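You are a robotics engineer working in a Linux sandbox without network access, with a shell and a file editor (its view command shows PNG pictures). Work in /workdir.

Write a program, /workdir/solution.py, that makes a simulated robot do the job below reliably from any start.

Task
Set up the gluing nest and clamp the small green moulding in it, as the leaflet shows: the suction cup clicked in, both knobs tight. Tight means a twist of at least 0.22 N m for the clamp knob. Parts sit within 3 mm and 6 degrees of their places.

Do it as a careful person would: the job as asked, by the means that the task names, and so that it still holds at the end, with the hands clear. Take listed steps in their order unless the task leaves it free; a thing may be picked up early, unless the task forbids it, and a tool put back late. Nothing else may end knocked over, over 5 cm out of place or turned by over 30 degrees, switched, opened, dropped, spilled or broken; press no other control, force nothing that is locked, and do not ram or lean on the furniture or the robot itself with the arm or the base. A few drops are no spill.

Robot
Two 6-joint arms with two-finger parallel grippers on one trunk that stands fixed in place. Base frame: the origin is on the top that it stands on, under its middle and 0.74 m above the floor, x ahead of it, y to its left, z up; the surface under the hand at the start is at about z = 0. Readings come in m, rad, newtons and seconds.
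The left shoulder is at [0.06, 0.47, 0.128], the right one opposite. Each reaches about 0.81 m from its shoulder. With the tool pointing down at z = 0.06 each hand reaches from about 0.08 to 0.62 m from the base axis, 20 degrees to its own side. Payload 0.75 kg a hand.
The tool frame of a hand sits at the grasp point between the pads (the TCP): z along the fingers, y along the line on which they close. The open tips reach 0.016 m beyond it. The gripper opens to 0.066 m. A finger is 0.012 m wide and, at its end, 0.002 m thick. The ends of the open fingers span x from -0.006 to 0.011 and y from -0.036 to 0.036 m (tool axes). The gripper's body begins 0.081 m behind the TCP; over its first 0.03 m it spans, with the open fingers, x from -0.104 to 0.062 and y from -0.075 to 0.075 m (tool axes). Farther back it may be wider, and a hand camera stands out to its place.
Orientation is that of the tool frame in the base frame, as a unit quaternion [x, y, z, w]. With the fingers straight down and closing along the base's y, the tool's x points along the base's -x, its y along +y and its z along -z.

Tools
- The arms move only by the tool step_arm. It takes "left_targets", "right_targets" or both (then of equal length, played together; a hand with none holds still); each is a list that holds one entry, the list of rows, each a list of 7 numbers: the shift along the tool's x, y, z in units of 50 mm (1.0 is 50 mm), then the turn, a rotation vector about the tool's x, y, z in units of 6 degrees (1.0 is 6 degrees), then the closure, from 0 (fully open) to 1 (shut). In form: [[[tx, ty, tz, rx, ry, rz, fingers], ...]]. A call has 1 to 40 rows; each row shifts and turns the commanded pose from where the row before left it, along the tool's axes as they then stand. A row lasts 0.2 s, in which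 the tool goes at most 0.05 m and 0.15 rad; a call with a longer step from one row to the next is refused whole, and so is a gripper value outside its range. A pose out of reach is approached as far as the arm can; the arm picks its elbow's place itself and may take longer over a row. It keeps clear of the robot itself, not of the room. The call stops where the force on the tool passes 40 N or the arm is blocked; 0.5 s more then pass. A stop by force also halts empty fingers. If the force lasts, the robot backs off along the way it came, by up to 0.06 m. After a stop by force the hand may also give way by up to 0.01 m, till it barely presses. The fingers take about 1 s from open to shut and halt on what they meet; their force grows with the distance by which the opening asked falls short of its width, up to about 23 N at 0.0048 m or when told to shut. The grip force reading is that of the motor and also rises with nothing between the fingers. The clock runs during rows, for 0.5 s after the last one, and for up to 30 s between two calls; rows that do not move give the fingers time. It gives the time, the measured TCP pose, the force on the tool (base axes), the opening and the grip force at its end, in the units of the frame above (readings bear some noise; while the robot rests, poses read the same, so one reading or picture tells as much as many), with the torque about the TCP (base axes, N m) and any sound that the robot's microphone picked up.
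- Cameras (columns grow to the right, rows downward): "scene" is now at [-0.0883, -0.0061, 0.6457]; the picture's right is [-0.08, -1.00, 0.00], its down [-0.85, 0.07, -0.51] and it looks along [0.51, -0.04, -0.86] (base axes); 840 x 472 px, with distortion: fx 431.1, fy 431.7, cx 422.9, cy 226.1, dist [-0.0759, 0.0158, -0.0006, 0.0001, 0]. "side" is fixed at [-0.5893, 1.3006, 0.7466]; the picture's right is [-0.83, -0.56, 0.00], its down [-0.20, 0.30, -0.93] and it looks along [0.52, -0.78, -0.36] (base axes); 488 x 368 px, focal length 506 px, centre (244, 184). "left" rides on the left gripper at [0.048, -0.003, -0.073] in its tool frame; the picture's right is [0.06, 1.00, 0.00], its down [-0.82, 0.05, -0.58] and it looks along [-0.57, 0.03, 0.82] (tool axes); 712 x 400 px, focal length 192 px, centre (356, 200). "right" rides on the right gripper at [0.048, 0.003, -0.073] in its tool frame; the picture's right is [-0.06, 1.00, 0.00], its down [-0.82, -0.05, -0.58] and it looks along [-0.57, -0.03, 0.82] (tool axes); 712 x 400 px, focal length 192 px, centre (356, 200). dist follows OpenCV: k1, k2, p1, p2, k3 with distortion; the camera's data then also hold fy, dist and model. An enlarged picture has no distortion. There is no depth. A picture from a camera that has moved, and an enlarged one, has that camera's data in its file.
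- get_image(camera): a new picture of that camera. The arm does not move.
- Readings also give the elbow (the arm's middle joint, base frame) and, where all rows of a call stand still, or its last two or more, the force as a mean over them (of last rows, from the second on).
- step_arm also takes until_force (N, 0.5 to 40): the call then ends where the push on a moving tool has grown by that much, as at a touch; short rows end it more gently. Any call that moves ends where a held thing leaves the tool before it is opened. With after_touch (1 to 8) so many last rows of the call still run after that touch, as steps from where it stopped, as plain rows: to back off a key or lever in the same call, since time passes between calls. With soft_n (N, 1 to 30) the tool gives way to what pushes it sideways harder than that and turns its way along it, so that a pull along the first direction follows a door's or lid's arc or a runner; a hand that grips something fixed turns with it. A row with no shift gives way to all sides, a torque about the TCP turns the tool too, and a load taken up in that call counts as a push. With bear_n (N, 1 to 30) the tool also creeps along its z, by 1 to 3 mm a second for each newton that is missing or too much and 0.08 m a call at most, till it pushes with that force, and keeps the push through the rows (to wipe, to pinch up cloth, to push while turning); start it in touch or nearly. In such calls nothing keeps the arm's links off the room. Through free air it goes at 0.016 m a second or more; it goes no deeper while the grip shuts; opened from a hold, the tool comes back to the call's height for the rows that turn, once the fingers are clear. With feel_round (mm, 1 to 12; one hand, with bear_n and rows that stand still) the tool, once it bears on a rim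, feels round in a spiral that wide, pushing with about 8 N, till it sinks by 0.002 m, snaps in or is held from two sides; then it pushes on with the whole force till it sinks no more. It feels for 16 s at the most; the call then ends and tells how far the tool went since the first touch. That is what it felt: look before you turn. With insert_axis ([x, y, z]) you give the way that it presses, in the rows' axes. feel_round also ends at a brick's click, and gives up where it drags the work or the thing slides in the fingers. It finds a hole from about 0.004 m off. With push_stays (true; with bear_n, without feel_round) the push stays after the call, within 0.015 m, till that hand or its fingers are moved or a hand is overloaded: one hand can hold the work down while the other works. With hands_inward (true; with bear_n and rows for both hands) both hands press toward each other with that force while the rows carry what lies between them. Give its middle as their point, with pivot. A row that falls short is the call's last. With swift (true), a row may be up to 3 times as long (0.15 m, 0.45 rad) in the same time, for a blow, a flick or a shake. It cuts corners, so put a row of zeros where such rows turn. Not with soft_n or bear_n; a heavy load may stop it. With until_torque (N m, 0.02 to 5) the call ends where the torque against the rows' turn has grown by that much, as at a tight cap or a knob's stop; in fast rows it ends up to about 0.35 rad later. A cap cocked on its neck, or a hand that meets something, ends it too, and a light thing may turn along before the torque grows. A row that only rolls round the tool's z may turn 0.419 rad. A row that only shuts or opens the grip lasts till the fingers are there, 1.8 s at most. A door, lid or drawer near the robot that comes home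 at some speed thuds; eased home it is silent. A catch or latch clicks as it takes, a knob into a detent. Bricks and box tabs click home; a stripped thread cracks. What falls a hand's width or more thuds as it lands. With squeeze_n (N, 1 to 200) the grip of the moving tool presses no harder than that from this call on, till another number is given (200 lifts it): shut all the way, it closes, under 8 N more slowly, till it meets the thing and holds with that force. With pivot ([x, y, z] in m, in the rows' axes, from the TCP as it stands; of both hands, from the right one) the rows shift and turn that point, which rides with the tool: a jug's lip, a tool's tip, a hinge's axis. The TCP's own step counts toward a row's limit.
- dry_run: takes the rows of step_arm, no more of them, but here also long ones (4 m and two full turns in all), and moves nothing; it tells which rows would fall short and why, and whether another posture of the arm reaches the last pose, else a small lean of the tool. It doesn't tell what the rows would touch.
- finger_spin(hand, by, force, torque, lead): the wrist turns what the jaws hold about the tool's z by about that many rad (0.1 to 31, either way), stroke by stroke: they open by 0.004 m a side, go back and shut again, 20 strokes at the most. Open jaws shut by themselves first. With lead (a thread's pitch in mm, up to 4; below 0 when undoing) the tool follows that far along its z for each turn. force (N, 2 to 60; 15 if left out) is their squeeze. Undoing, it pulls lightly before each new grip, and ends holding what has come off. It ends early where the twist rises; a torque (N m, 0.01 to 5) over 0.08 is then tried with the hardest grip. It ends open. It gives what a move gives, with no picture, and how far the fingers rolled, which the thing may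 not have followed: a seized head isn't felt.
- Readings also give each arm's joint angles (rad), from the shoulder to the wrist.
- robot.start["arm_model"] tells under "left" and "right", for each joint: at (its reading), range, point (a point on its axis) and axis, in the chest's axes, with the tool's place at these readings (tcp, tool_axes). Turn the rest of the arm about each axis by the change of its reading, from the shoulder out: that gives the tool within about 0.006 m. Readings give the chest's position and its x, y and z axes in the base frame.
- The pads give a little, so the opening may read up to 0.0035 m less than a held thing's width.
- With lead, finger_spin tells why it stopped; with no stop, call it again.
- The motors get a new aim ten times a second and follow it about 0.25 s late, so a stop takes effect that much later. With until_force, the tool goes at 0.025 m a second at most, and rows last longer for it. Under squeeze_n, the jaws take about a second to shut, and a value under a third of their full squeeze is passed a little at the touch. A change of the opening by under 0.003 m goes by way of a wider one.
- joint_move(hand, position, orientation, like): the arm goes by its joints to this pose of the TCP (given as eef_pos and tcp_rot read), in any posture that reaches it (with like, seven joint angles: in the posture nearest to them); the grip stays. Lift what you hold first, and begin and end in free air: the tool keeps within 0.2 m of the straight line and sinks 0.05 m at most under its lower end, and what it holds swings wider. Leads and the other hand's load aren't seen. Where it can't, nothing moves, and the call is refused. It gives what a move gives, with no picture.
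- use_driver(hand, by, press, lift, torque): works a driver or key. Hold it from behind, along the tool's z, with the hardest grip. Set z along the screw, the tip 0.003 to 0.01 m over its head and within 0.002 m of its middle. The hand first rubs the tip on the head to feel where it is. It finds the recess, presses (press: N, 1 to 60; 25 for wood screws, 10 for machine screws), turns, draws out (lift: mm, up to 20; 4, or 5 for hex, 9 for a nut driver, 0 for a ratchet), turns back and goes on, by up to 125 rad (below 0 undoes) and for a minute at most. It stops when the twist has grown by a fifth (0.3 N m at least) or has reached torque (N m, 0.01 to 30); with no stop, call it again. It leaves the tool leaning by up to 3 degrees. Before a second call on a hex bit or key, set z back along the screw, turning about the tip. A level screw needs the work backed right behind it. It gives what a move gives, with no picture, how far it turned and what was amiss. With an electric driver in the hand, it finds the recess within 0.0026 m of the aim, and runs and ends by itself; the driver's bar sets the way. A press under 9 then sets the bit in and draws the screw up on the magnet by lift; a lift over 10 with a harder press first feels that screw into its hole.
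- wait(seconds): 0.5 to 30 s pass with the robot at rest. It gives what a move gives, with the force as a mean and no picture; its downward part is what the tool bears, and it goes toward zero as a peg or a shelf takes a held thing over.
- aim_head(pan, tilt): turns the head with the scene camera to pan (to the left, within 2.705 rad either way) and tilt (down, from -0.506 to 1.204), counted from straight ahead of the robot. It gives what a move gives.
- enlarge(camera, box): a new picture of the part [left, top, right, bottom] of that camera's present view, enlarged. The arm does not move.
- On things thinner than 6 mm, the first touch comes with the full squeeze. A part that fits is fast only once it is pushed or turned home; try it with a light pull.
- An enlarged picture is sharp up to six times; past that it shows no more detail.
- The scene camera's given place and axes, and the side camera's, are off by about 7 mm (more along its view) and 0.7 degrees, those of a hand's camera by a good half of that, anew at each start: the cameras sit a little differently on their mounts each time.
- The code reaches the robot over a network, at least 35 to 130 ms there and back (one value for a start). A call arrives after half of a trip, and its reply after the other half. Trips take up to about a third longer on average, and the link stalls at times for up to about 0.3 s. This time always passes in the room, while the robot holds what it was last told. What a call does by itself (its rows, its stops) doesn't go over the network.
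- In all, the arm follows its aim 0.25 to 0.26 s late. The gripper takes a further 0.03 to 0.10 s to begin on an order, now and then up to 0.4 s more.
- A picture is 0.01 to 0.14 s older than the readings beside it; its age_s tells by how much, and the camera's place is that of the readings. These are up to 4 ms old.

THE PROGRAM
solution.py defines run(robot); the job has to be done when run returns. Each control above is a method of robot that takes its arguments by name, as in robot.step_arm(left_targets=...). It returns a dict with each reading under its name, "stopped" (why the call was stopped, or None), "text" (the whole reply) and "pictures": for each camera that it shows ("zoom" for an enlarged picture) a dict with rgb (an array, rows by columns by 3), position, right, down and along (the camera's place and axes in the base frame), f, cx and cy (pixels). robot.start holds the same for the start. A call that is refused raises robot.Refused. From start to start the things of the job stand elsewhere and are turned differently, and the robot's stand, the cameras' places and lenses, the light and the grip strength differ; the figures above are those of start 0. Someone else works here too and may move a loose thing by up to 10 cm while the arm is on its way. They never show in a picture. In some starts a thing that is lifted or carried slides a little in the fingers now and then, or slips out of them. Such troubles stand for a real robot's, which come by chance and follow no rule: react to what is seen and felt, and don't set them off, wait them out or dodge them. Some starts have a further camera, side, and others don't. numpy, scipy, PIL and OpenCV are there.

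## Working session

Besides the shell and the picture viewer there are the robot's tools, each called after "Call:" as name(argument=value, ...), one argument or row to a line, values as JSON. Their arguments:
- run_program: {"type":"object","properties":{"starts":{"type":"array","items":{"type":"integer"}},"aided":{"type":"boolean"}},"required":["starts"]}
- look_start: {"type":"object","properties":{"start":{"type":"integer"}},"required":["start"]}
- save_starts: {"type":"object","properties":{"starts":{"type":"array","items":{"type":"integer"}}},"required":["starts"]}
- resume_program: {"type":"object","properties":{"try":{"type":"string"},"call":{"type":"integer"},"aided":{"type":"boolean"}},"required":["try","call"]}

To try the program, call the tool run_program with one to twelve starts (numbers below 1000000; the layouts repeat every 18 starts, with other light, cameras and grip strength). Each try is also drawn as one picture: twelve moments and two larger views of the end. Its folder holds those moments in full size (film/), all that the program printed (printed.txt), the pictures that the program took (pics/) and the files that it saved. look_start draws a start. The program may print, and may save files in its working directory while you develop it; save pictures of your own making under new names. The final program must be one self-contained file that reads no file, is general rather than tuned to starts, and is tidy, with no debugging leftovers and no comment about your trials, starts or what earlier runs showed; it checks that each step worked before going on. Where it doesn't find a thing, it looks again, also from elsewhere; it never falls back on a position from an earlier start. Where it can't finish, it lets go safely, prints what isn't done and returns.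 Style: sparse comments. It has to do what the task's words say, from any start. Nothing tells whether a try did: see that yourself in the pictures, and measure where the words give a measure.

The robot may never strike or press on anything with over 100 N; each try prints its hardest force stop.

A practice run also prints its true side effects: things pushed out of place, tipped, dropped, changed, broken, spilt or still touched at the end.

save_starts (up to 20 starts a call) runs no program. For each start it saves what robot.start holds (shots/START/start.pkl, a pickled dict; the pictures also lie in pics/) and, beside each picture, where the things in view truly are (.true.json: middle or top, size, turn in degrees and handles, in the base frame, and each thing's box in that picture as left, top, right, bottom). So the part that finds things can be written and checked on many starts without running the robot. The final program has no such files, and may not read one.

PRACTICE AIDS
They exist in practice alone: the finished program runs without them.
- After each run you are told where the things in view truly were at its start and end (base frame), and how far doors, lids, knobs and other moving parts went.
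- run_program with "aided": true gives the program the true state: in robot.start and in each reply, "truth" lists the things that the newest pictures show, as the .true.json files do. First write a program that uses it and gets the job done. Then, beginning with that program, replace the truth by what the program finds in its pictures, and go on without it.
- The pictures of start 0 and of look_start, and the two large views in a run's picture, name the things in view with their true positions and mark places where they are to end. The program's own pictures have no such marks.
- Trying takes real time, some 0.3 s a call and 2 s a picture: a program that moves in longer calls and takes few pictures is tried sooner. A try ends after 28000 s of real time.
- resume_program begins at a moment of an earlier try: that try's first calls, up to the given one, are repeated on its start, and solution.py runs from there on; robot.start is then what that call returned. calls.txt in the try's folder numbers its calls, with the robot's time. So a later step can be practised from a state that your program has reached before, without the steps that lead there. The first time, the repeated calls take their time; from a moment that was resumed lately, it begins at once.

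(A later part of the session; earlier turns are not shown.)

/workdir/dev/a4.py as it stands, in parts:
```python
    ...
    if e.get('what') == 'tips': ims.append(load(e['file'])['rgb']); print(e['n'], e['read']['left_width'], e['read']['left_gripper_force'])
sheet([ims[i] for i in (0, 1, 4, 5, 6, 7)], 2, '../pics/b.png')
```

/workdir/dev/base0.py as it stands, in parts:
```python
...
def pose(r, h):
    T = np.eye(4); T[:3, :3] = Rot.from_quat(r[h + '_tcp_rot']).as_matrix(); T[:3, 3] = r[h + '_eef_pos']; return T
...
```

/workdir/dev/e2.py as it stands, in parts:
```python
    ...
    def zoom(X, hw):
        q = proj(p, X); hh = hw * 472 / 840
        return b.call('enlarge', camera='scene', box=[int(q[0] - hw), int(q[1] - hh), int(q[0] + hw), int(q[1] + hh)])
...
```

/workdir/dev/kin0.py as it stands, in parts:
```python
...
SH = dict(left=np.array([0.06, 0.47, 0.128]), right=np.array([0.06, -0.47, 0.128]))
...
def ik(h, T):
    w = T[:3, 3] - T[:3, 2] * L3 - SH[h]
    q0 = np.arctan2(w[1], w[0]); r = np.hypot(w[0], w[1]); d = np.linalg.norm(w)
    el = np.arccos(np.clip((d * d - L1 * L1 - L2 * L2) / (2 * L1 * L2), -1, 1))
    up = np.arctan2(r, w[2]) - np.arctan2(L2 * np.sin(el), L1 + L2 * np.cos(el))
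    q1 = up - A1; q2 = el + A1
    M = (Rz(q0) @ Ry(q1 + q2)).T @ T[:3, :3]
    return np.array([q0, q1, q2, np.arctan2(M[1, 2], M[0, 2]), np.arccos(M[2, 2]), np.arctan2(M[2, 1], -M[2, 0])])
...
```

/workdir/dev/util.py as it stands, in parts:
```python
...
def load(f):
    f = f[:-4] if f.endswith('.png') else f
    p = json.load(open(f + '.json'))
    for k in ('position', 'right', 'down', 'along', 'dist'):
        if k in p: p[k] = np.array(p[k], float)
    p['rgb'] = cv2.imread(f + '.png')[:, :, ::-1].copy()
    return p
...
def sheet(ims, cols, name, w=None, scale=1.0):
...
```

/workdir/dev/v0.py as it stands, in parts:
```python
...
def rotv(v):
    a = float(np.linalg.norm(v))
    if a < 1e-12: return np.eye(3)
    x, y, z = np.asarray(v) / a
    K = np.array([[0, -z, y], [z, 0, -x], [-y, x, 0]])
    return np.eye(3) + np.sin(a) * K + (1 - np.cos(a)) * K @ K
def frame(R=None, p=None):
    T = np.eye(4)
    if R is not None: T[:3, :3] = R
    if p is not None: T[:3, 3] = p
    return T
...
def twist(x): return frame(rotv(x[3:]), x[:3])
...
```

```bash
cd /workdir
cd dev; cat > a8.py <<'EOF'
from util import *; from kin0 import *; from base0 import pose
import sys
np.set_printoptions(precision=1, suppress=True, linewidth=170)
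for run in ('006_start0', '006_start1', '006_start9'):
    L = pickle.load(open(f'../runs/{run}/log.pkl', 'rb'))
    for h in ('left', 'right'):
        prev = None; rows = []
        for e in L:
            if e['name'] != 'step_arm' or h + '_targets' not in e['kw']: continue
            qc = ik(h, e['cmd'][h]); qr = ik(h, pose(e['read'], h)); w = e.get('what')
            if prev is not None and not w: rows.append(np.r_[qr - prev, (qc - qr) * 1e3, np.hypot(*(e['cmd'][h][:2,3]-SH[h][:2]))])
            if w and w[0] in ('push', 'touch') and run == '006_start0' and h == 'right': print(w[0], (qc - qr) * 1e3, (qr - prev) * 1e3, e['read'][h + '_contact_force'], e['read'][h+'_eef_pos'])
            prev = qr
        R = np.array(rows)
        for j in range(6):
            p = R[R[:, j] > 0.02][:, 6 + j]; m = R[R[:, j] < -0.02][:, 6 + j]
            print(run, h, j, '+', np.sort(p), '-', np.sort(m))
EOF
python3 a8.py
```

```text
006_start0 left 0 + [-65.8   4.5   5.1   5.7   5.7   8.3   8.3] - [-2.1 -1.3 -0.6  1.1  1.3  1.5  2.7  4.8]
006_start0 left 1 + [-5.9  2.5  3.5  9.  10.2 11.2 22. ] - [-34.  -22.5 -21.8 -15.8 -15.5  10.1]
006_start0 left 2 + [ 6.3  6.9  7.7  9.4 13.9 16.5 19.1 25.2] - [-23.2 -10.3  -7.2  -6.4   3.4  20.3]
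006_start0 left 3 + [-9.9 -8.9 -3.7  3.7] - [-9.  -7.2 -3.7 45.2]
006_start0 left 4 + [-37.1 -12.8  -1.9   1.2   2.5   2.9   6.3] - [-10.8  -9.1  -7.9  -6.5  -2.2   1.8   7.2]
006_start0 left 5 + [-65.    0.4   6.1   9.9  13.1  18.7] - [-2.1 -1.7  0.3  2.1  3.3  3.7  3.8  7.5  7.9 10.4]
touch [  1.5  50.4  30.5  10.2 -81.4  -9.5] [  1.3  42.8  41.   -3.6 -87.3   3.5] [-0.8, -1.9, -0.4] [0.2352, -0.071, 0.0358]
push [-0.2 -0.  -0.3  0.   0.4 -0.2] [-0.2  0.1 -0.2  2.1  0.9 -1.2] [1.2, 0.4, 0.4] [0.2349, -0.071, 0.0358]
push [-0.   6.5  4.8  0.3 -6.8 -2.1] [-0.2 -0.2 -0.4 -0.3 -3.8  2. ] [0.2, 1.6, 6.9] [0.2354, -0.0702, 0.036]
push [ -0.   13.1   9.2  -0.7 -16.   -1.5] [ 0.   0.   0.   0.9 -1.8 -0.4] [-1.9, -5.2, 9.7] [0.2354, -0.0698, 0.036]
push [ -0.1  19.3  13.8  -0.7 -26.8  -1.5] [ 0.1  0.4 -0.3 -0.  -0.1  0.1] [-1.5, -4.4, 16.6] [0.2354, -0.0697, 0.0359]
push [  0.4  26.6  16.6  -2.6 -33.2  -0.1] [-0.5 -0.5  1.2  1.8 -4.4 -1.3] [-2.5, -7.6, 22.7] [0.2355, -0.0692, 0.0358]
push [ -0.2  37.6  13.9  -2.  -32.6  -0.9] [  0.6  -4.2   6.7  -0.6 -11.4   1. ] [-4.0, -10.1, 27.6] [0.2355, -0.0688, 0.0359]
push [ -0.4  44.8  16.9  -3.  -41.   -0.5] [ 0.1 -0.2  0.7  0.9 -2.4 -0.3] [-4.6, -13.5, 34.2] [0.2354, -0.0685, 0.0358]
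push [ -2.7  52.9  20.3  -1.4 -45.4  -1.6] [ 2.4 -0.9  0.1 -1.6 -6.3  1.2] [0.2, 0.1, -0.5] [0.2352, -0.067, 0.0362]
push [ -2.   46.9  16.2  -2.  -44.2  -0.6] [-0.7 -1.1  0.5  0.7  9.5 -1.1] [-0.2, 1.0, -1.0] [0.2346, -0.0689, 0.0365]
push [ -1.8  39.3  13.9  -1.4 -40.6  -0.8] [-0.2  0.6 -1.4 -0.6  7.1  0. ] [0.7, 0.7, -0.9] [0.2344, -0.0699, 0.0366]
push [ -2.   34.2   9.4  -0.8 -37.3  -1.3] [ 0.2 -1.7  0.5 -0.6  7.5  0.5] [0.3, 1.5, -3.2] [0.2338, -0.0713, 0.0372]
push [ -2.9  27.3  10.    0.7 -39.2  -3. ] [ 0.9  0.1 -4.7 -1.4 12.8  1.6] [0.0, 0.1, -2.9] [0.2333, -0.0721, 0.0384]
push [ -3.4  26.   13.2   0.7 -41.1  -3.4] [ 0.5 -5.3 -7.5  0.1 12.8  0.3] [0.1, -0.6, -2.6] [0.2333, -0.0716, 0.0427]
push [ -2.7  26.8  11.9   0.7 -40.5  -2.8] [-0.7 -7.3 -3.1  0.  10.4 -0.8] [-0.2, 0.0, -2.3] [0.2334, -0.0721, 0.0467]
push [ -2.5  27.7  11.8   0.7 -41.4  -2.5] [-0.3 -7.4 -4.5  0.1 11.9 -0.4] [0.0, -0.5, -2.2] [0.2334, -0.0724, 0.0511]
push [ -2.4  24.7  13.3  -0.5 -42.5  -1.9] [-0.1 -3.2 -6.3  1.2 12.2 -0.7] [-0.3, -0.1, -2.1] [0.2332, -0.0724, 0.0542]
push [ -2.9  24.1  15.7   0.7 -41.6  -4.9] [ 0.5 -5.6 -7.3 -1.1 10.3  2.9] [-0.8, -0.5, -2.4] [0.2335, -0.0717, 0.0586]
push [ -2.4  23.5  16.1   0.7 -41.5  -4.4] [-0.5 -5.5 -5.6  0.  11.1 -0.6] [0.0, -0.4, -2.0] [0.2337, -0.0718, 0.0625]
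push [ -1.    3.3  45.4   3.4 -51.6  -5.2] [   0.5  -95.1 -265.5    5.2  360.3   -6.9] [-0.3, 1.5, -1.2] [0.2332, -0.0702, 0.181]
006_start0 right 0 + [-6.1 -2.9 -0.9 -0.5  1.9  2.   2.7  2.7] - [-7.4 -4.5 -4.2 -2.6 -0.6 -0.1 60.7]
006_start0 right 1 + [ 4.1  4.1  5.5  7.7  8.6 12.  22.4] - [-22.5 -19.4 -17.3   1.    4.5   7.6]
006_start0 right 2 + [-12.4 -11.8  -8.1  -1.6   0.    0.7  13.8  54.7] - [-28.3 -13.9 -13.   -9.9  -9.7  -4.8  -3.7  -2.8]
006_start0 right 3 + [-43.8  -1.8   3.6   3.7   5.4   7.6   8.5] - [ 4.5  4.6  4.7  6.7 11.8]
006_start0 right 4 + [-54.9   3.8   4.7   4.7   9.   12.4] - [-10.7  -4.9  -3.   -1.9   1.1   4.5   9.1   9.7]
006_start0 right 5 + [-21.8  -6.   -5.8  -3.8  -0.8  -0.6   4.4   5.1   5.2] - [-14.7  -9.2  -8.9  -7.8  -2.7   1.   59.2]
006_start1 left 0 + [-15.9   1.7   2.2   3.5   4.9] - [-4.8 -4.4 -4.3 -3.2 -3.1 -3.  -1.9 -1.2 -0.8  0.1]
006_start1 left 1 + [-25.7   4.3   4.6   6.3   7.4   7.6   8.    8.1  15.6] - [-29.8 -21.1 -13.    9.5]
006_start1 left 2 + [-10.1  -7.4   3.2   5.   10.1  23.8] - [-16.8 -14.3 -11.4  -8.7  -7.   -2.6  -0.7  -0.4]
006_start1 left 3 + [-5.5  2.4  4.7] - [-8.  -3.7 -3.7 -0.6]
006_start1 left 4 + [-3.5 -3.1  4.   4.3  4.3  6.   9.8] - [-16.7  -7.3  -3.1  -2.5   0.4   1.7   7.2]
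006_start1 left 5 + [-16.4   3.7   5.    7.1   9.5  12.1  14.8] - [-6.2 -5.2 -4.1 -2.7 -2.6 -2.5 -1.2  1.8  5.9]
006_start1 right 0 + [ 1.9  2.9  2.9  3.   5.   5.3  7.4  8.3 10.8] - [ 0.2  0.4  1.7  4.4  6.1  7.6 45.1]
006_start1 right 1 + [ 6.9  8.3 13.3 16.2 17.2 18.8 19.3] - [-25.6 -20.4 -20.2  -9.2  -5.7   2.9  17.1]
006_start1 right 2 + [-7.  -4.2  4.5  4.8  8.  10.5 12.6 55.5] - [-16.6 -12.6 -10.6  -8.2  -7.2  -6.7   2.2   2.4]
006_start1 right 3 + [-30.4  -7.7   0.6   3.5] - [-12.4  -2.9  -0.8   0.1]
006_start1 right 4 + [-42.3 -10.3  -6.5  -4.3  -3.8   1.2] - [-16.2 -15.2 -15.  -11.7  -9.9  -8.9  -6.7  -6.4  -5.    1.6]
006_start1 right 5 + [-5.3  3.1  3.2  7.2  9.  16.6] - [-4.2 -3.7 -2.6  0.   4.8 56.5]
006_start9 left 0 + [-50.2   2.6   2.8   4.1   5.2   5.5   7.7] - [-0.6  0.4  1.2  1.3  1.3  1.6  2.5  3.3]
006_start9 left 1 + [-0.3  1.5  7.2  8.3  8.6  8.9] - [-26.2 -24.8 -19.5 -19.5 -15.7  -2.1]
006_start9 left 2 + [ 0.3  5.3  7.5  8.9 12.9 13.3 13.4 32.2] - [-9.1 -9.  -7.8 -5.7  6.6 11.8 14.3]
006_start9 left 3 + [-11.5  -1.3   0.2] - [-12.7  -6.6  -6.4  36.8]
006_start9 left 4 + [-41.7  -6.6  -6.4  -5.    5.9   6.6   6.7] - [-12.3  -8.6  -7.   -3.5   1.8   2.9   5.4]
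006_start9 left 5 + [-46.7   6.    8.3   9.1  13.1  13.3] - [-0.6  0.9  1.2  4.7  5.1  6.2  6.5  6.7  8.4 12.2]
006_start9 right 0 + [-2.4 -2.3 -2.2 -1.8 -1.3 -1.   2.7  3.   3.7] - [-3.  -2.5 -2.4 -2.2 -1.3 15.1]
006_start9 right 1 + [14.  14.3 14.9 15.8 16.7 17.8 23.5] - [-19.6 -17.7 -13.3  -4.2   3.9  11.2  15.5]
006_start9 right 2 + [-17.9 -13.9  -7.7  -4.   -1.7  -0.7  -0.5   0.1] - [-28.5 -20.1 -17.8 -13.  -11.2  -9.7  -9.6]
006_start9 right 3 + [-4.2 -2.  -0.7 14.6] - [-0.1  0.8  2.8  6.6  7.4]
006_start9 right 4 + [-0.1  0.   1.1  4.9  6.1  6.4] - [-0.   0.1  1.8  4.5  4.9  7.1 13.9]
006_start9 right 5 + [-11.5  -4.3  -1.1  -0.    0.7   1.7   2.1   4.2] - [-15.7 -14.4  -8.7  -6.2  -2.5   0.    2.1  13.3]
```

```bash
cd /workdir/dev; python3 - <<'EOF'
from util import *
L = pickle.load(open('../runs/006_start0/log.pkl', 'rb'))
print(L[0]['r']['text']); print('-----')
seen=set()
for run in glob.glob('../runs/*/log.pkl'):
    for e in pickle.load(open(run,'rb')):
        t = e['r'].get('text','')
        for l in t.split('\n'):
            import re
            k = re.sub(r'[-\d.]+','#',l)
            if k not in seen: seen.add(k); print(e['name'], '|', l[:400])
EOF
cat ../runs/006_start0/calls.txt | head -20
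```

```text
clock: 2.4
left_eef_pos: [0.2517, 0.5002, 0.2499]
left_tcp_rot: [0.001, 1.0, -0.008, -0.001]
left_contact_force: [2.6, 1.0, 1.2]
left_ft_torque: [-0.01, -0.12, 0.0]
left_width: 0.0661
left_gripper_force: 0.0
left_joint angles: [-0.171, -0.539, 0.0, 1.998, 0.014, 1.688, -0.171]
left_elbow: [-0.042, 0.4519, 0.4159]
right_eef_pos: [0.3269, -0.1358, 0.2681]
right_tcp_rot: [-0.001, 1.0, -0.004, -0.004]
right_contact_force: [-1.7, 0.0, -0.1]
right_ft_torque: [0.01, -0.04, -0.03]
right_width: 0.0661
right_gripper_force: 0.0
right_joint angles: [0.895, 0.271, 0.0, 1.077, 0.002, 1.806, 0.894]
right_elbow: [0.146, -0.3629, 0.4012]
left joints allow a turn about the tool's z of: [2.793, -3.142]
chest position: [0.0001, -0.0001, 0.1282]
chest axes: [[1.0, 0.0, 0.0], [0.0, 1.0, 0.0], [0.0, 0.0, 1.0]]
head pan, tilt: [-0.086, 1.031]
-----
step_arm | clock: 1.2
step_arm | left_eef_pos: [0.3029, 0.4498, 0.2496]
step_arm | left_tcp_rot: [-0.002, 1.0, 0.001, -0.002]
step_arm | left_contact_force: [2.8, -0.3, 2.0]
step_arm | left_ft_torque: [-0.03, 0.07, 0.0]
step_arm | left_width: 0.0659
step_arm | left_gripper_force: 0.1
step_arm | left_joint angles: [0.084, -0.375, 0.0, 1.878, -0.002, 1.644, 0.086]
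step_arm | left_elbow: [0.006, 0.475, 0.429]
step_arm | right_eef_pos: [0.3295, -0.3754, 0.2747]
step_arm | right_tcp_rot: [-0.001, 1.0, -0.002, -0.004]
step_arm | right_contact_force: [-0.8, -0.2, -1.4]
step_arm | right_ft_torque: [0.01, -0.09, 0.0]
step_arm | right_width: 0.0659
step_arm | right_gripper_force: 0.0
step_arm | right_joint angles: [0.339, -0.227, 0.0, 1.662, -0.002, 1.717, 0.335]
step_arm | right_elbow: [0.0511, -0.4729, 0.4342]
step_arm | left joints allow a turn about the tool's z of: [3.142, -2.967]
step_arm | chest position: [0.0001, 0.0001, 0.128]
step_arm | chest axes: [[1.0, 0.0, 0.0], [0.0, 1.0, 0.0], [0.0, 0.0, 1.0]]
step_arm | head pan, tilt: [-0.159, 0.963]
step_arm | right joints allow a turn about the tool's z of: [2.967, -3.142]
get_image | taken
enlarge | 3.78 times; it has an f, cx and cy of its own
step_arm | left_mean force: [-1.66, 4.13, -1.89]
step_arm | right_mean force: [2.49, 0.34, 0.98]
step_arm | stopped in row 15 (left hand): the force on the tool changed by as much as was asked; the commanded pose now lies on the row's line, as far along as the tool got
step_arm | stops so far: 1, the hardest at 42 N
step_arm | stopped in row 3 (left hand): the force on the tool passed its limit at 42 N (the readings are from after the stop); the commanded pose is now the measured one
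step_arm | stopped in row 15 (right hand): the force on the tool changed by as much as was asked; the commanded pose now lies on the row's line, as far along as the tool got
step_arm | stopped in row 3 (right hand): the force on the tool passed its limit at 44 N (the readings are from after the stop); the commanded pose is now the measured one
1 2.4 s step_arm
2 4.9 s step_arm
3 6.0 s aim_head
4 6.0 s get_image
5 6.1 s enlarge
6 8.5 s step_arm
7 13.4 s step_arm
8 13.4 s get_image
9 16.6 s step_arm
10 16.9 s get_image
11 19.2 s step_arm
12 19.3 s get_image
13 21.4 s step_arm
14 21.5 s get_image
15 23.6 s step_arm
16 23.7 s get_image
17 26.2 s step_arm
18 26.3 s get_image
19 29.2 s step_arm
20 29.3 s get_image
```

```bash
cd /workdir/dev; cat > a9.py <<'EOF'
from util import *; from kin0 import *; from base0 import pose; from v0 import *
from scipy.optimize import least_squares
np.set_printoptions(precision=1, suppress=True, linewidth=170)
for s in (0, 1, 9):
    run = f'006_start{s}'
    L = pickle.load(open(f'../runs/{run}/log.pkl', 'rb')); d = pickle.load(open(f'../shots/{s}/start.pkl', 'rb'))
    for h in ('left', 'right'):
        T0 = pose(d, h); recs = []; prevT = T0
        for e in L:
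            if e['name'] != 'step_arm' or h + '_targets' not in e['kw']: continue
            w = e.get('what')
            if w and w[0] == 'touch' or e['r']['stopped']: break
            rows = np.array(e['kw'][h + '_targets'][0]); rows = rows[np.abs(rows[:, :6]).sum(1) > 0]
            if not len(rows): continue
            T = e['cmd'][h]; back = T.copy(); qs = [ik(h, T)]
            for r in rows[::-1]:
                back = back @ inv(frame(rotv(r[3:6] * np.radians(6)), r[:3] * 0.05)); qs.append(ik(h, back))
            qs = np.array(qs); dq = qs[0] - qs[1]
            if not w: recs.append((T, ik(h, pose(e['read'], h)), dq, len(e['kw'][h + '_targets'][0]) - len(rows)))
        def res(x, show=False):
            C = T0 @ twist(x[:6]) @ inv(T0)
            E = np.array([(ik(h, C @ T) - qr) * 1e3 for T, qr, dq, n in recs]); S = np.array([np.sign(dq) * (np.abs(dq) > 0.008) for T, qr, dq, n in recs])
            if show: return E, S
            return np.r_[((E - S * x[6:12] - x[12:18]) * np.abs(S)).ravel(), x[12:18] * 0.1]
        r = least_squares(res, np.zeros(18), loss='soft_l1', x_scale=np.r_[np.ones(6) * 1e-3, np.ones(12)])
        C = T0 @ twist(r.x[:6]); print(run, h, 'off', r.x[:6] * 1e3, 'C0 rot', Rot.from_matrix(C[:3,:3] @ np.diag([-1,1,-1])).as_rotvec() * 1e3, 'half', r.x[6:12], 'bias', r.x[12:])
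        E, S = res(r.x, True)
        if s == 0:
          for j in range(6): print('    ', j, '+', np.sort(E[S[:, j] > 0, j]), '-', np.sort(E[S[:, j] < 0, j]))
EOF
python3 a9.py
```

```text
006_start0 left off [  1.9   0.8  -9.5  12.1 -13.7  -6.3] C0 rot [-0.1 -5.7  4.3] half [ 3.2 17.7 12.2  3.7  6.6  4.5] bias [ -0.  -18.8 -11.3   1.9   9.6  -3.9]
     0 + [1.4 2.6 2.7 5.1 5.4] - [-7.3 -7.  -5.9 -3.6 -2.6 -1.2 -0.3  0.1]
     1 + [-8.2 -6.3 -0.7 -0.6  8.7] - [-46.9 -38.7 -34.7 -26.5]
     2 + [-6.  -0.9 -0.1  0.   1.3  3.2  3.9  4.4] - [-36.3 -33.9 -23.3 -21.9 -17.1]
     3 + [ 2.4  5.5 10.4] - [-2.6 -2.2  0.8]
     4 + [ 6.4 16.2 16.3 18.9] - [-2.3  0.6  2.5  3.3  3.5  4.2  6.1]
     5 + [-12.3  -5.7  -1.4   3.1   3.7   4.8] - [-16.3 -13.6 -10.2 -10.   -8.7  -8.4  -5.3  -5.1  -4.1  -3.6]
006_start0 right off [  0.2  -0.4  -3.8  -9.8 -12.3   0.7] C0 rot [ 1.8 -4.3  1.3] half [ 2.3 12.4  6.   0.4  5.1  2.5] bias [  0.  -11.8  -5.5  -3.6  -2.7   0.7]
     0 + [-3.2  0.6  1.3  2.6  3.1  3.7  4.4] - [-3.6 -3.5 -2.4 -1.3  0.6]
     1 + [-6.8 -3.3 -1.9 -1.1 -0.3  1.6  1.8  3.4  5.4 13.7] - [-47.7 -29.  -24.  -22.9 -18.9]
     2 + [-7.2 -3.1  0.4  0.5  3.7 10.3] - [-27.  -15.  -13.7 -12.8 -11.6 -11.6  -9.9  -8.1  -5.9  -2.7]
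     3 + [-8.  -4.5 -4.1 -3.3 -2.  -1.7  3.7] - [-7.7 -4.  -1.8]
     4 + [-0.4  0.3  0.7  2.3  3.7  4.6  9.9] - [-14.8  -7.8  -7.8  -4.1]
     5 + [-8.2 -2.1 -1.   2.1  3.1  5.3  7.   8.9  9. ] - [-10.6  -8.5  -7.   -1.7  -0.    0.5   3.1]
006_start1 left off [ -0.    0.5  -0.5   6.1 -12.2  -4.7] C0 rot [ 3.9 -4.2  2.7] half [ 3.1 18.9  9.3  5.5  3.5  6. ] bias [  0.  -13.8   5.2   5.5 -11.1  -2.2]
006_start1 right off [  0.2  -1.1  -6.6 -17.1  -1.3   2.9] C0 rot [ 9.1  6.7 -1. ] half [ 2.3 12.5  8.1  3.5  3.4  3.5] bias [-0.  -8.6 -4.7  4.5 -4.9  0.7]
006_start9 left off [ 0.6 -1.4 -4.2  9.6 -9.5 -0.5] C0 rot [-1.6 -1.5 -1.5] half [ 2.4 17.6  8.6  4.3  5.3  3.2] bias [ -0.  -13.9  -9.   -4.    2.6   3.3]
006_start9 right off [  0.4  -1.9  -3.4  -6.1 -17.    2.5] C0 rot [-3.9 -9.  -0.5] half [ 2.  15.   5.   1.8  1.2  2.1] bias [ -0.  -11.7   3.6 -11.7  -8.6   2.5]
```

```bash
cd /workdir/dev; python3 - <<'EOF'
from util import *
d = pickle.load(open('../shots/0/start.pkl','rb'))
print(d.keys())
for h in ('left','right'):
    print(h, json.dumps(d['arm_model'][h])[:1500])
p = d['pictures']['left']; print({k:v for k,v in p.items() if k!='rgb'})
p = d['pictures']['scene']; print({k:v for k,v in p.items() if k!='rgb'})
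pp,_ = pickle.load(open('plate_fit.pkl','rb')); print({k:round(float(v),2) for k,v in pp.items()})
ims=[pickle.load(open(f'../shots/{s}/start.pkl','rb'))['pictures']['scene']['rgb'] for s in range(18)]
sheet(ims, 4, '../pics/a.png', w=1800)
EOF
```

```text
dict_keys(['stopped', 'text', 'clock', 'left_eef_pos', 'left_tcp_rot', 'left_contact_force', 'left_ft_torque', 'left_width', 'left_gripper_force', 'left_joint angles', 'left_elbow', 'right_eef_pos', 'right_tcp_rot', 'right_contact_force', 'right_ft_torque', 'right_width', 'right_gripper_force', 'right_joint angles', 'right_elbow', 'chest position', 'chest axes', 'head pan, tilt', 'pictures', 'arm_model'])
left {"at": [0.87755, 0.15882, 0.0, 1.22522, -0.00052, 1.77256, 0.87476], "range": [[-3.05433, 3.05433], [-1.81514, 1.22173], [0.0, 0.0], [0.03491, 3.10669], [-3.05433, 3.05433], [-1.8326, 2.19911], [-3.05433, 3.05433]], "point": [[0.06, 0.47, -0.048], [0.06, 0.47, 0.0], [0.06, 0.47, 0.0], [0.1279, 0.3883, 0.2868], [0.2535, 0.2371, 0.324], [0.3163, 0.1616, 0.3426], [0.3153, 0.1628, 0.2379]], "axis": [[0.0, 0.0, -1.0], [0.7691, 0.6391, 0.0], [0.0, 0.0, 0.0], [0.7691, 0.6391, 0.0], [-0.628, 0.7557, -0.1858], [0.7691, 0.6392, 0.0005], [0.009, -0.0117, 0.9999]], "slides": [false, false, false, false, false, false, false], "tcp": [0.3145, 0.1639, 0.1429], "tool_axes": [[-1.0, 0.0017, 0.0083], [0.0018, 0.9999, 0.0117], [-0.0082, 0.0117, -0.9999]]}
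right {"at": [0.89605, 0.27053, 0.0, 1.07669, 0.00017, 1.80572, 0.89396], "range": [[-3.05433, 3.05433], [-1.81514, 1.22173], [0.0, 0.0], [0.03491, 3.10669], [-3.05433, 3.05433], [-1.8326, 2.19911], [-3.05433, 3.05433]], "point": [[0.06, -0.47, -0.048], [0.06, -0.47, 0.0], [0.06, -0.47, 0.0], [0.1459, -0.3626, 0.2732], [0.2678, -0.2103, 0.3176], [0.3287, -0.1341, 0.3397], [0.3279, -0.1351, 0.235]], "axis": [[0.0, 0.0, 1.0], [-0.7809, 0.6247, 0.0], [0.0, 0.0, 0.0], [-0.7809, 0.6247, 0.0], [0.6091, 0.7615, 0.2217], [-0.7809, 0.6246, 0.0002], [-0.0073, -0.0088, -0.9999]], "slides": [false, false, false, false, false, false, false], "tcp": [0.3273, -0.1359, 0.14], "tool_axes": [[-1.0, -0.0014, 0.0065], [-0.0014, 1.0, -0.0088], [-0.0065, -0.0088, -0.9999]]}
{'position': array([0.2681, 0.1613, 0.3443]), 'right': array([-0.0584,  0.9982,  0.014 ]), 'down': array([0.8207, 0.0401, 0.5701]), 'along': array([ 0.5684,  0.0448, -0.8215]), 'f': 191.9, 'cx': 356.0, 'cy': 200.0, 'age_s': 0.031}
{'position': array([-0.0883, -0.0061,  0.6457]), 'right': array([-0.0847, -0.9964,  0.    ]), 'down': array([-0.8547,  0.0726, -0.5141]), 'along': array([ 0.5122, -0.0435, -0.8577]), 'f': 431.1, 'cx': 422.9, 'cy': 226.1, 'fy': 431.7, 'dist': array([-0.0759,  0.0158, -0.0006,  0.0001,  0.    ]), 'model': 'radial', 'age_s': 0.045}
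{'bx': 42.01, 'by': 45.0, 'bz': 0.04, 'br': 9.48, 'bc': 7.25, 'bcz': -1.54, 'bb': 6.24, 'sx': 72.03, 'sy': 122.01, 'sz': 0.96, 'sr': 6.54, 'dx': 11.0, 'dy': 48.0, 'dh': 12.03, 'dt': 1.79, 'dr': 2.87, 'ty': 89.99, 'th': 65.7, 'tt': 2.98, 'tr': 3.87, 'tr2': 3.84, 'gy': 114.95, 'gh': 49.43, 'gt': 1.8, 'gr': 3.04, 'X': 85.09, 'Y': 135.06, 't0': -65.94, 'tw': 12.22, 't1': -80.19, 'tz': 0.21, 'H': 6.32, 'cr': 8.48, 'cc': 6.18, 'cb': 5.21}
```

Call:
save_starts(
  starts=[18,19,20,21,22,23,24,25,26,27,28,29,30,31,32,33,34,35],
)

```text
shots/18: start.pkl, pics/000_scene.true.json, pics/000_right.true.json, pics/000_left.true.json, pics/000_side.true.json
shots/19: start.pkl, pics/000_scene.true.json, pics/000_right.true.json, pics/000_left.true.json, pics/000_side.true.json
shots/20: start.pkl, pics/000_scene.true.json, pics/000_right.true.json, pics/000_left.true.json, pics/000_side.true.json
shots/21: start.pkl, pics/000_scene.true.json, pics/000_right.true.json, pics/000_left.true.json, pics/000_side.true.json
shots/22: start.pkl, pics/000_scene.true.json, pics/000_right.true.json, pics/000_left.true.json, pics/000_side.true.json
shots/23: start.pkl, pics/000_scene.true.json, pics/000_right.true.json, pics/000_left.true.json, pics/000_side.true.json
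shots/24: start.pkl, pics/000_scene.true.json, pics/000_right.true.json, pics/000_left.true.json, pics/000_side.true.json
shots/25: start.pkl, pics/000_scene.true.json, pics/000_right.true.json, pics/000_left.true.json, pics/000_side.true.json
shots/26: start.pkl, pics/000_scene.true.json, pics/000_right.true.json, pics/000_left.true.json, pics/000_side.true.json
shots/27: start.pkl, pics/000_scene.true.json, pics/000_right.true.json, pics/000_left.true.json, pics/000_side.true.json
shots/28: start.pkl, pics/000_scene.true.json, pics/000_right.true.json, pics/000_left.true.json, pics/000_side.true.json
shots/29: start.pkl, pics/000_scene.true.json, pics/000_right.true.json, pics/000_left.true.json, pics/000_side.true.json
shots/30: start.pkl, pics/000_scene.true.json, pics/000_right.true.json, pics/000_left.true.json, pics/000_side.true.json
shots/31: start.pkl, pics/000_scene.true.json, pics/000_right.true.json, pics/000_left.true.json, pics/000_side.true.json
shots/32: start.pkl, pics/000_scene.true.json, pics/000_right.true.json, pics/000_left.true.json, pics/000_side.true.json
shots/33: start.pkl, pics/000_scene.true.json, pics/000_right.true.json, pics/000_left.true.json, pics/000_side.true.json
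shots/34: start.pkl, pics/000_scene.true.json, pics/000_right.true.json, pics/000_left.true.json, pics/000_side.true.json
shots/35: start.pkl, pics/000_scene.true.json, pics/000_right.true.json, pics/000_left.true.json, pics/000_side.true.json
```

```bash
cd /workdir/dev; python3 - <<'EOF'
from util import *
ims=[pickle.load(open(f'../shots/{s}/start.pkl','rb'))['pictures']['scene']['rgb'] for s in range(36)]
sheet(ims, 6, '../pics/a.png', w=2000)
for s in (0,18,3,21):
    t=json.load(open(f'../shots/{s}/pics/000_scene.true.json'))['things']
    print(s,[(x['name'][-6:],x['centre'],x['yaw']) for x in t][:6])
EOF
```

```text
0 [('st pin', [0.626, 0.258, 0.028], 131.0), ('st pin', [0.497, 0.311, 0.028], -48.0), ('st pin', [0.337, 0.169, 0.028], 140.0), ('ulding', [0.302, 0.339, 0.011], -105.0), (' block', [0.406, -0.097, 0.016], -31.0), ('spacer', [0.096, -0.073, 0.018], 148.0)]
18 [('st pin', [0.626, 0.258, 0.028], 131.0), ('st pin', [0.497, 0.311, 0.028], -48.0), ('st pin', [0.337, 0.169, 0.028], 140.0), ('ulding', [0.302, 0.339, 0.011], -105.0), (' block', [0.406, -0.097, 0.016], -31.0), ('spacer', [0.096, -0.073, 0.018], 148.0)]
3 [('st pin', [0.366, -0.105, 0.028], -39.0), ('st pin', [0.374, 0.012, 0.028], -136.0), ('st pin', [0.282, 0.131, 0.01], -96.0), ('ulding', [0.137, 0.227, 0.011], 158.0), (' block', [0.112, -0.323, 0.016], -144.0), ('spacer', [0.562, -0.308, 0.018], 53.0)]
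21 [('st pin', [0.366, -0.105, 0.028], -39.0), ('st pin', [0.374, 0.012, 0.028], -136.0), ('st pin', [0.282, 0.131, 0.01], -96.0), ('ulding', [0.137, 0.227, 0.011], 158.0), (' block', [0.112, -0.323, 0.016], -144.0), ('spacer', [0.562, -0.308, 0.018], 53.0)]
```

View /workdir/pics/a.png

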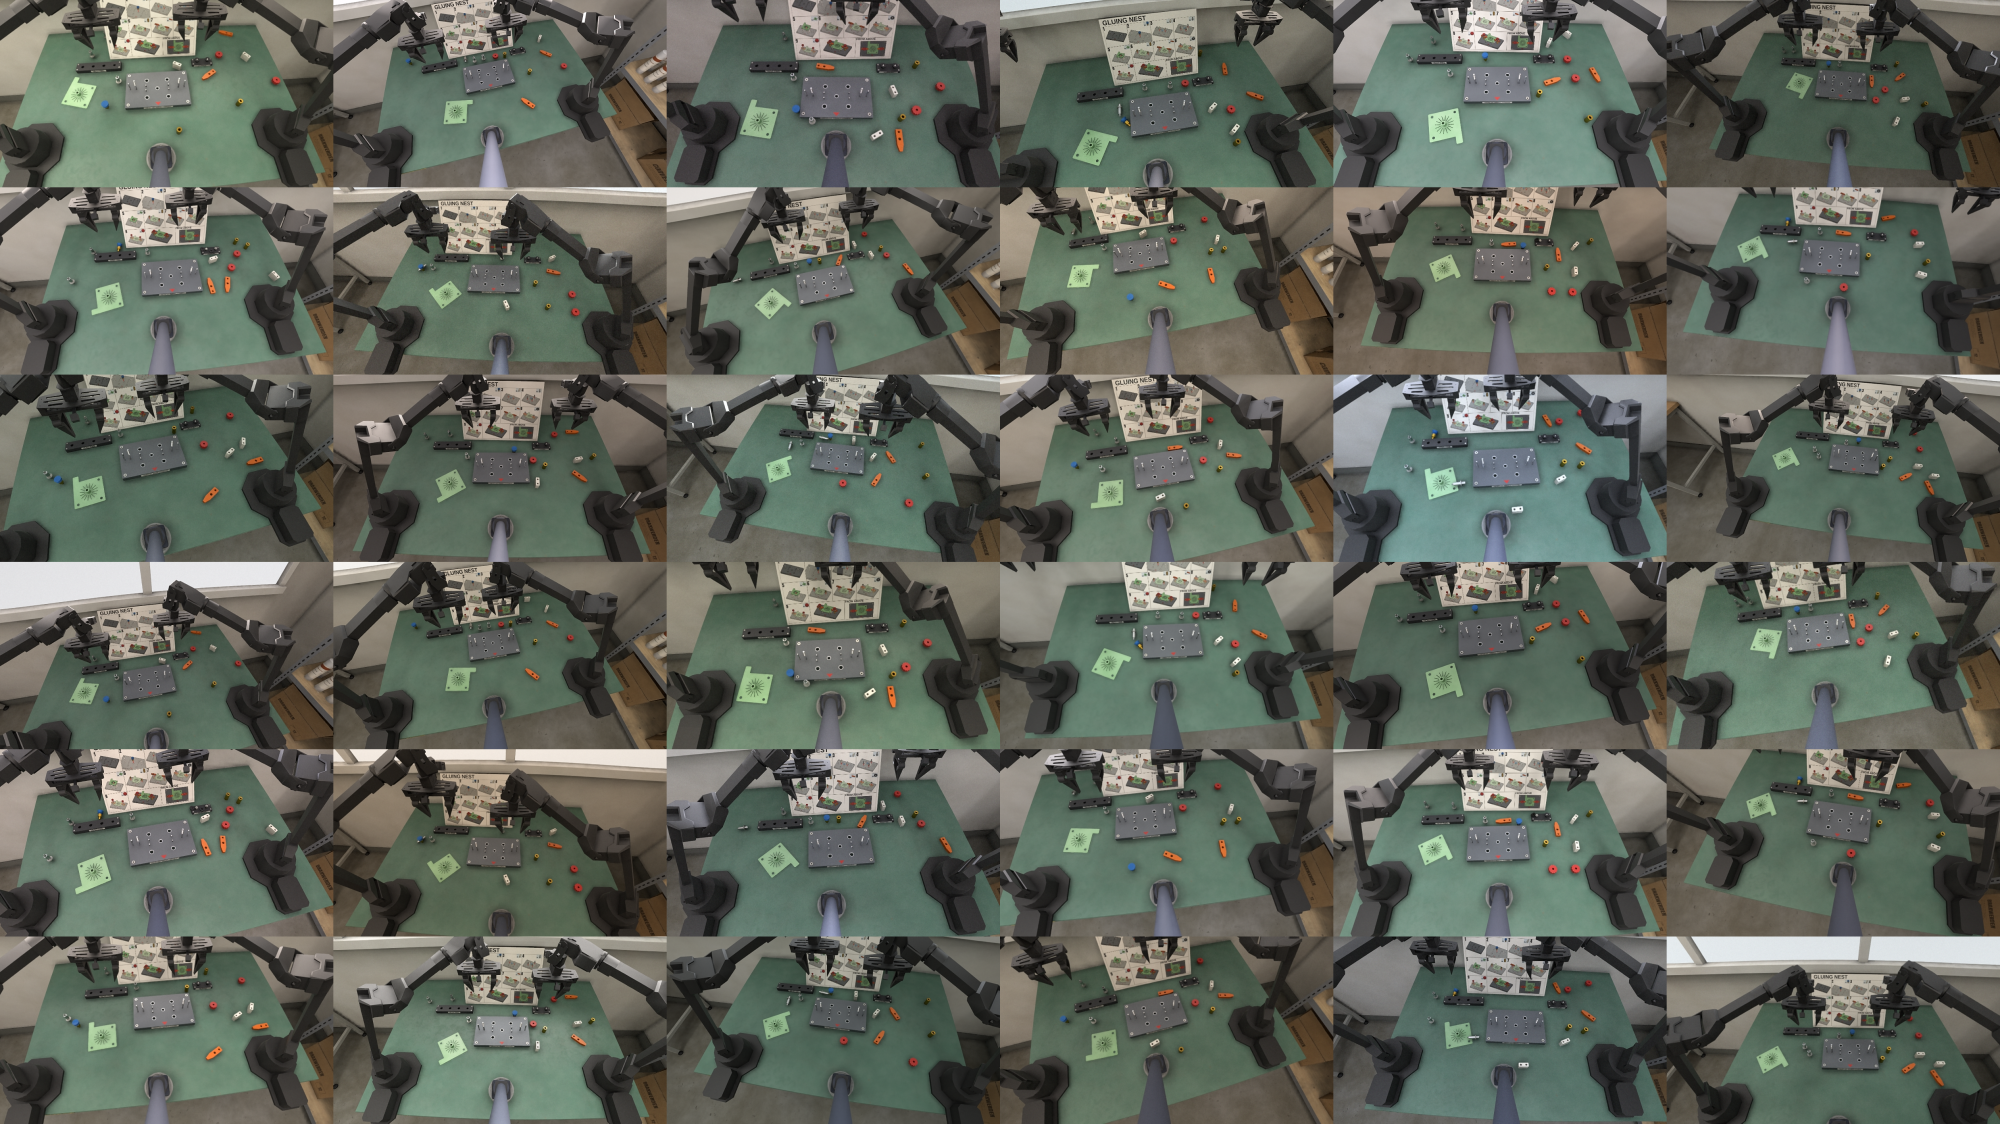

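```bash
cd /workdir/dev; python3 - <<'EOF'
from util import *
fs = sorted(glob.glob('../runs/003_start3/pics/*zoom.png'))
ims=[]
for f in fs:
    im = load(f)['rgb'].copy(); cv2.putText(im, f[-12:-9], (10,50), 0, 1.6, (255,255,0), 3); ims.append(im)
sheet(ims, 5, '../pics/a.png', w=2000)
fs = sorted(glob.glob('../runs/005_start0/pics/*zoom.png'))
ims=[]
for f in fs:
    im = load(f)['rgb'].copy(); cv2.putText(im, f[-12:-9], (10,50), 0, 1.6, (255,255,0), 3); ims.append(im)
sheet(ims, 6, '../pics/b.png', w=2000)
EOF
```

```text
(no output)
```

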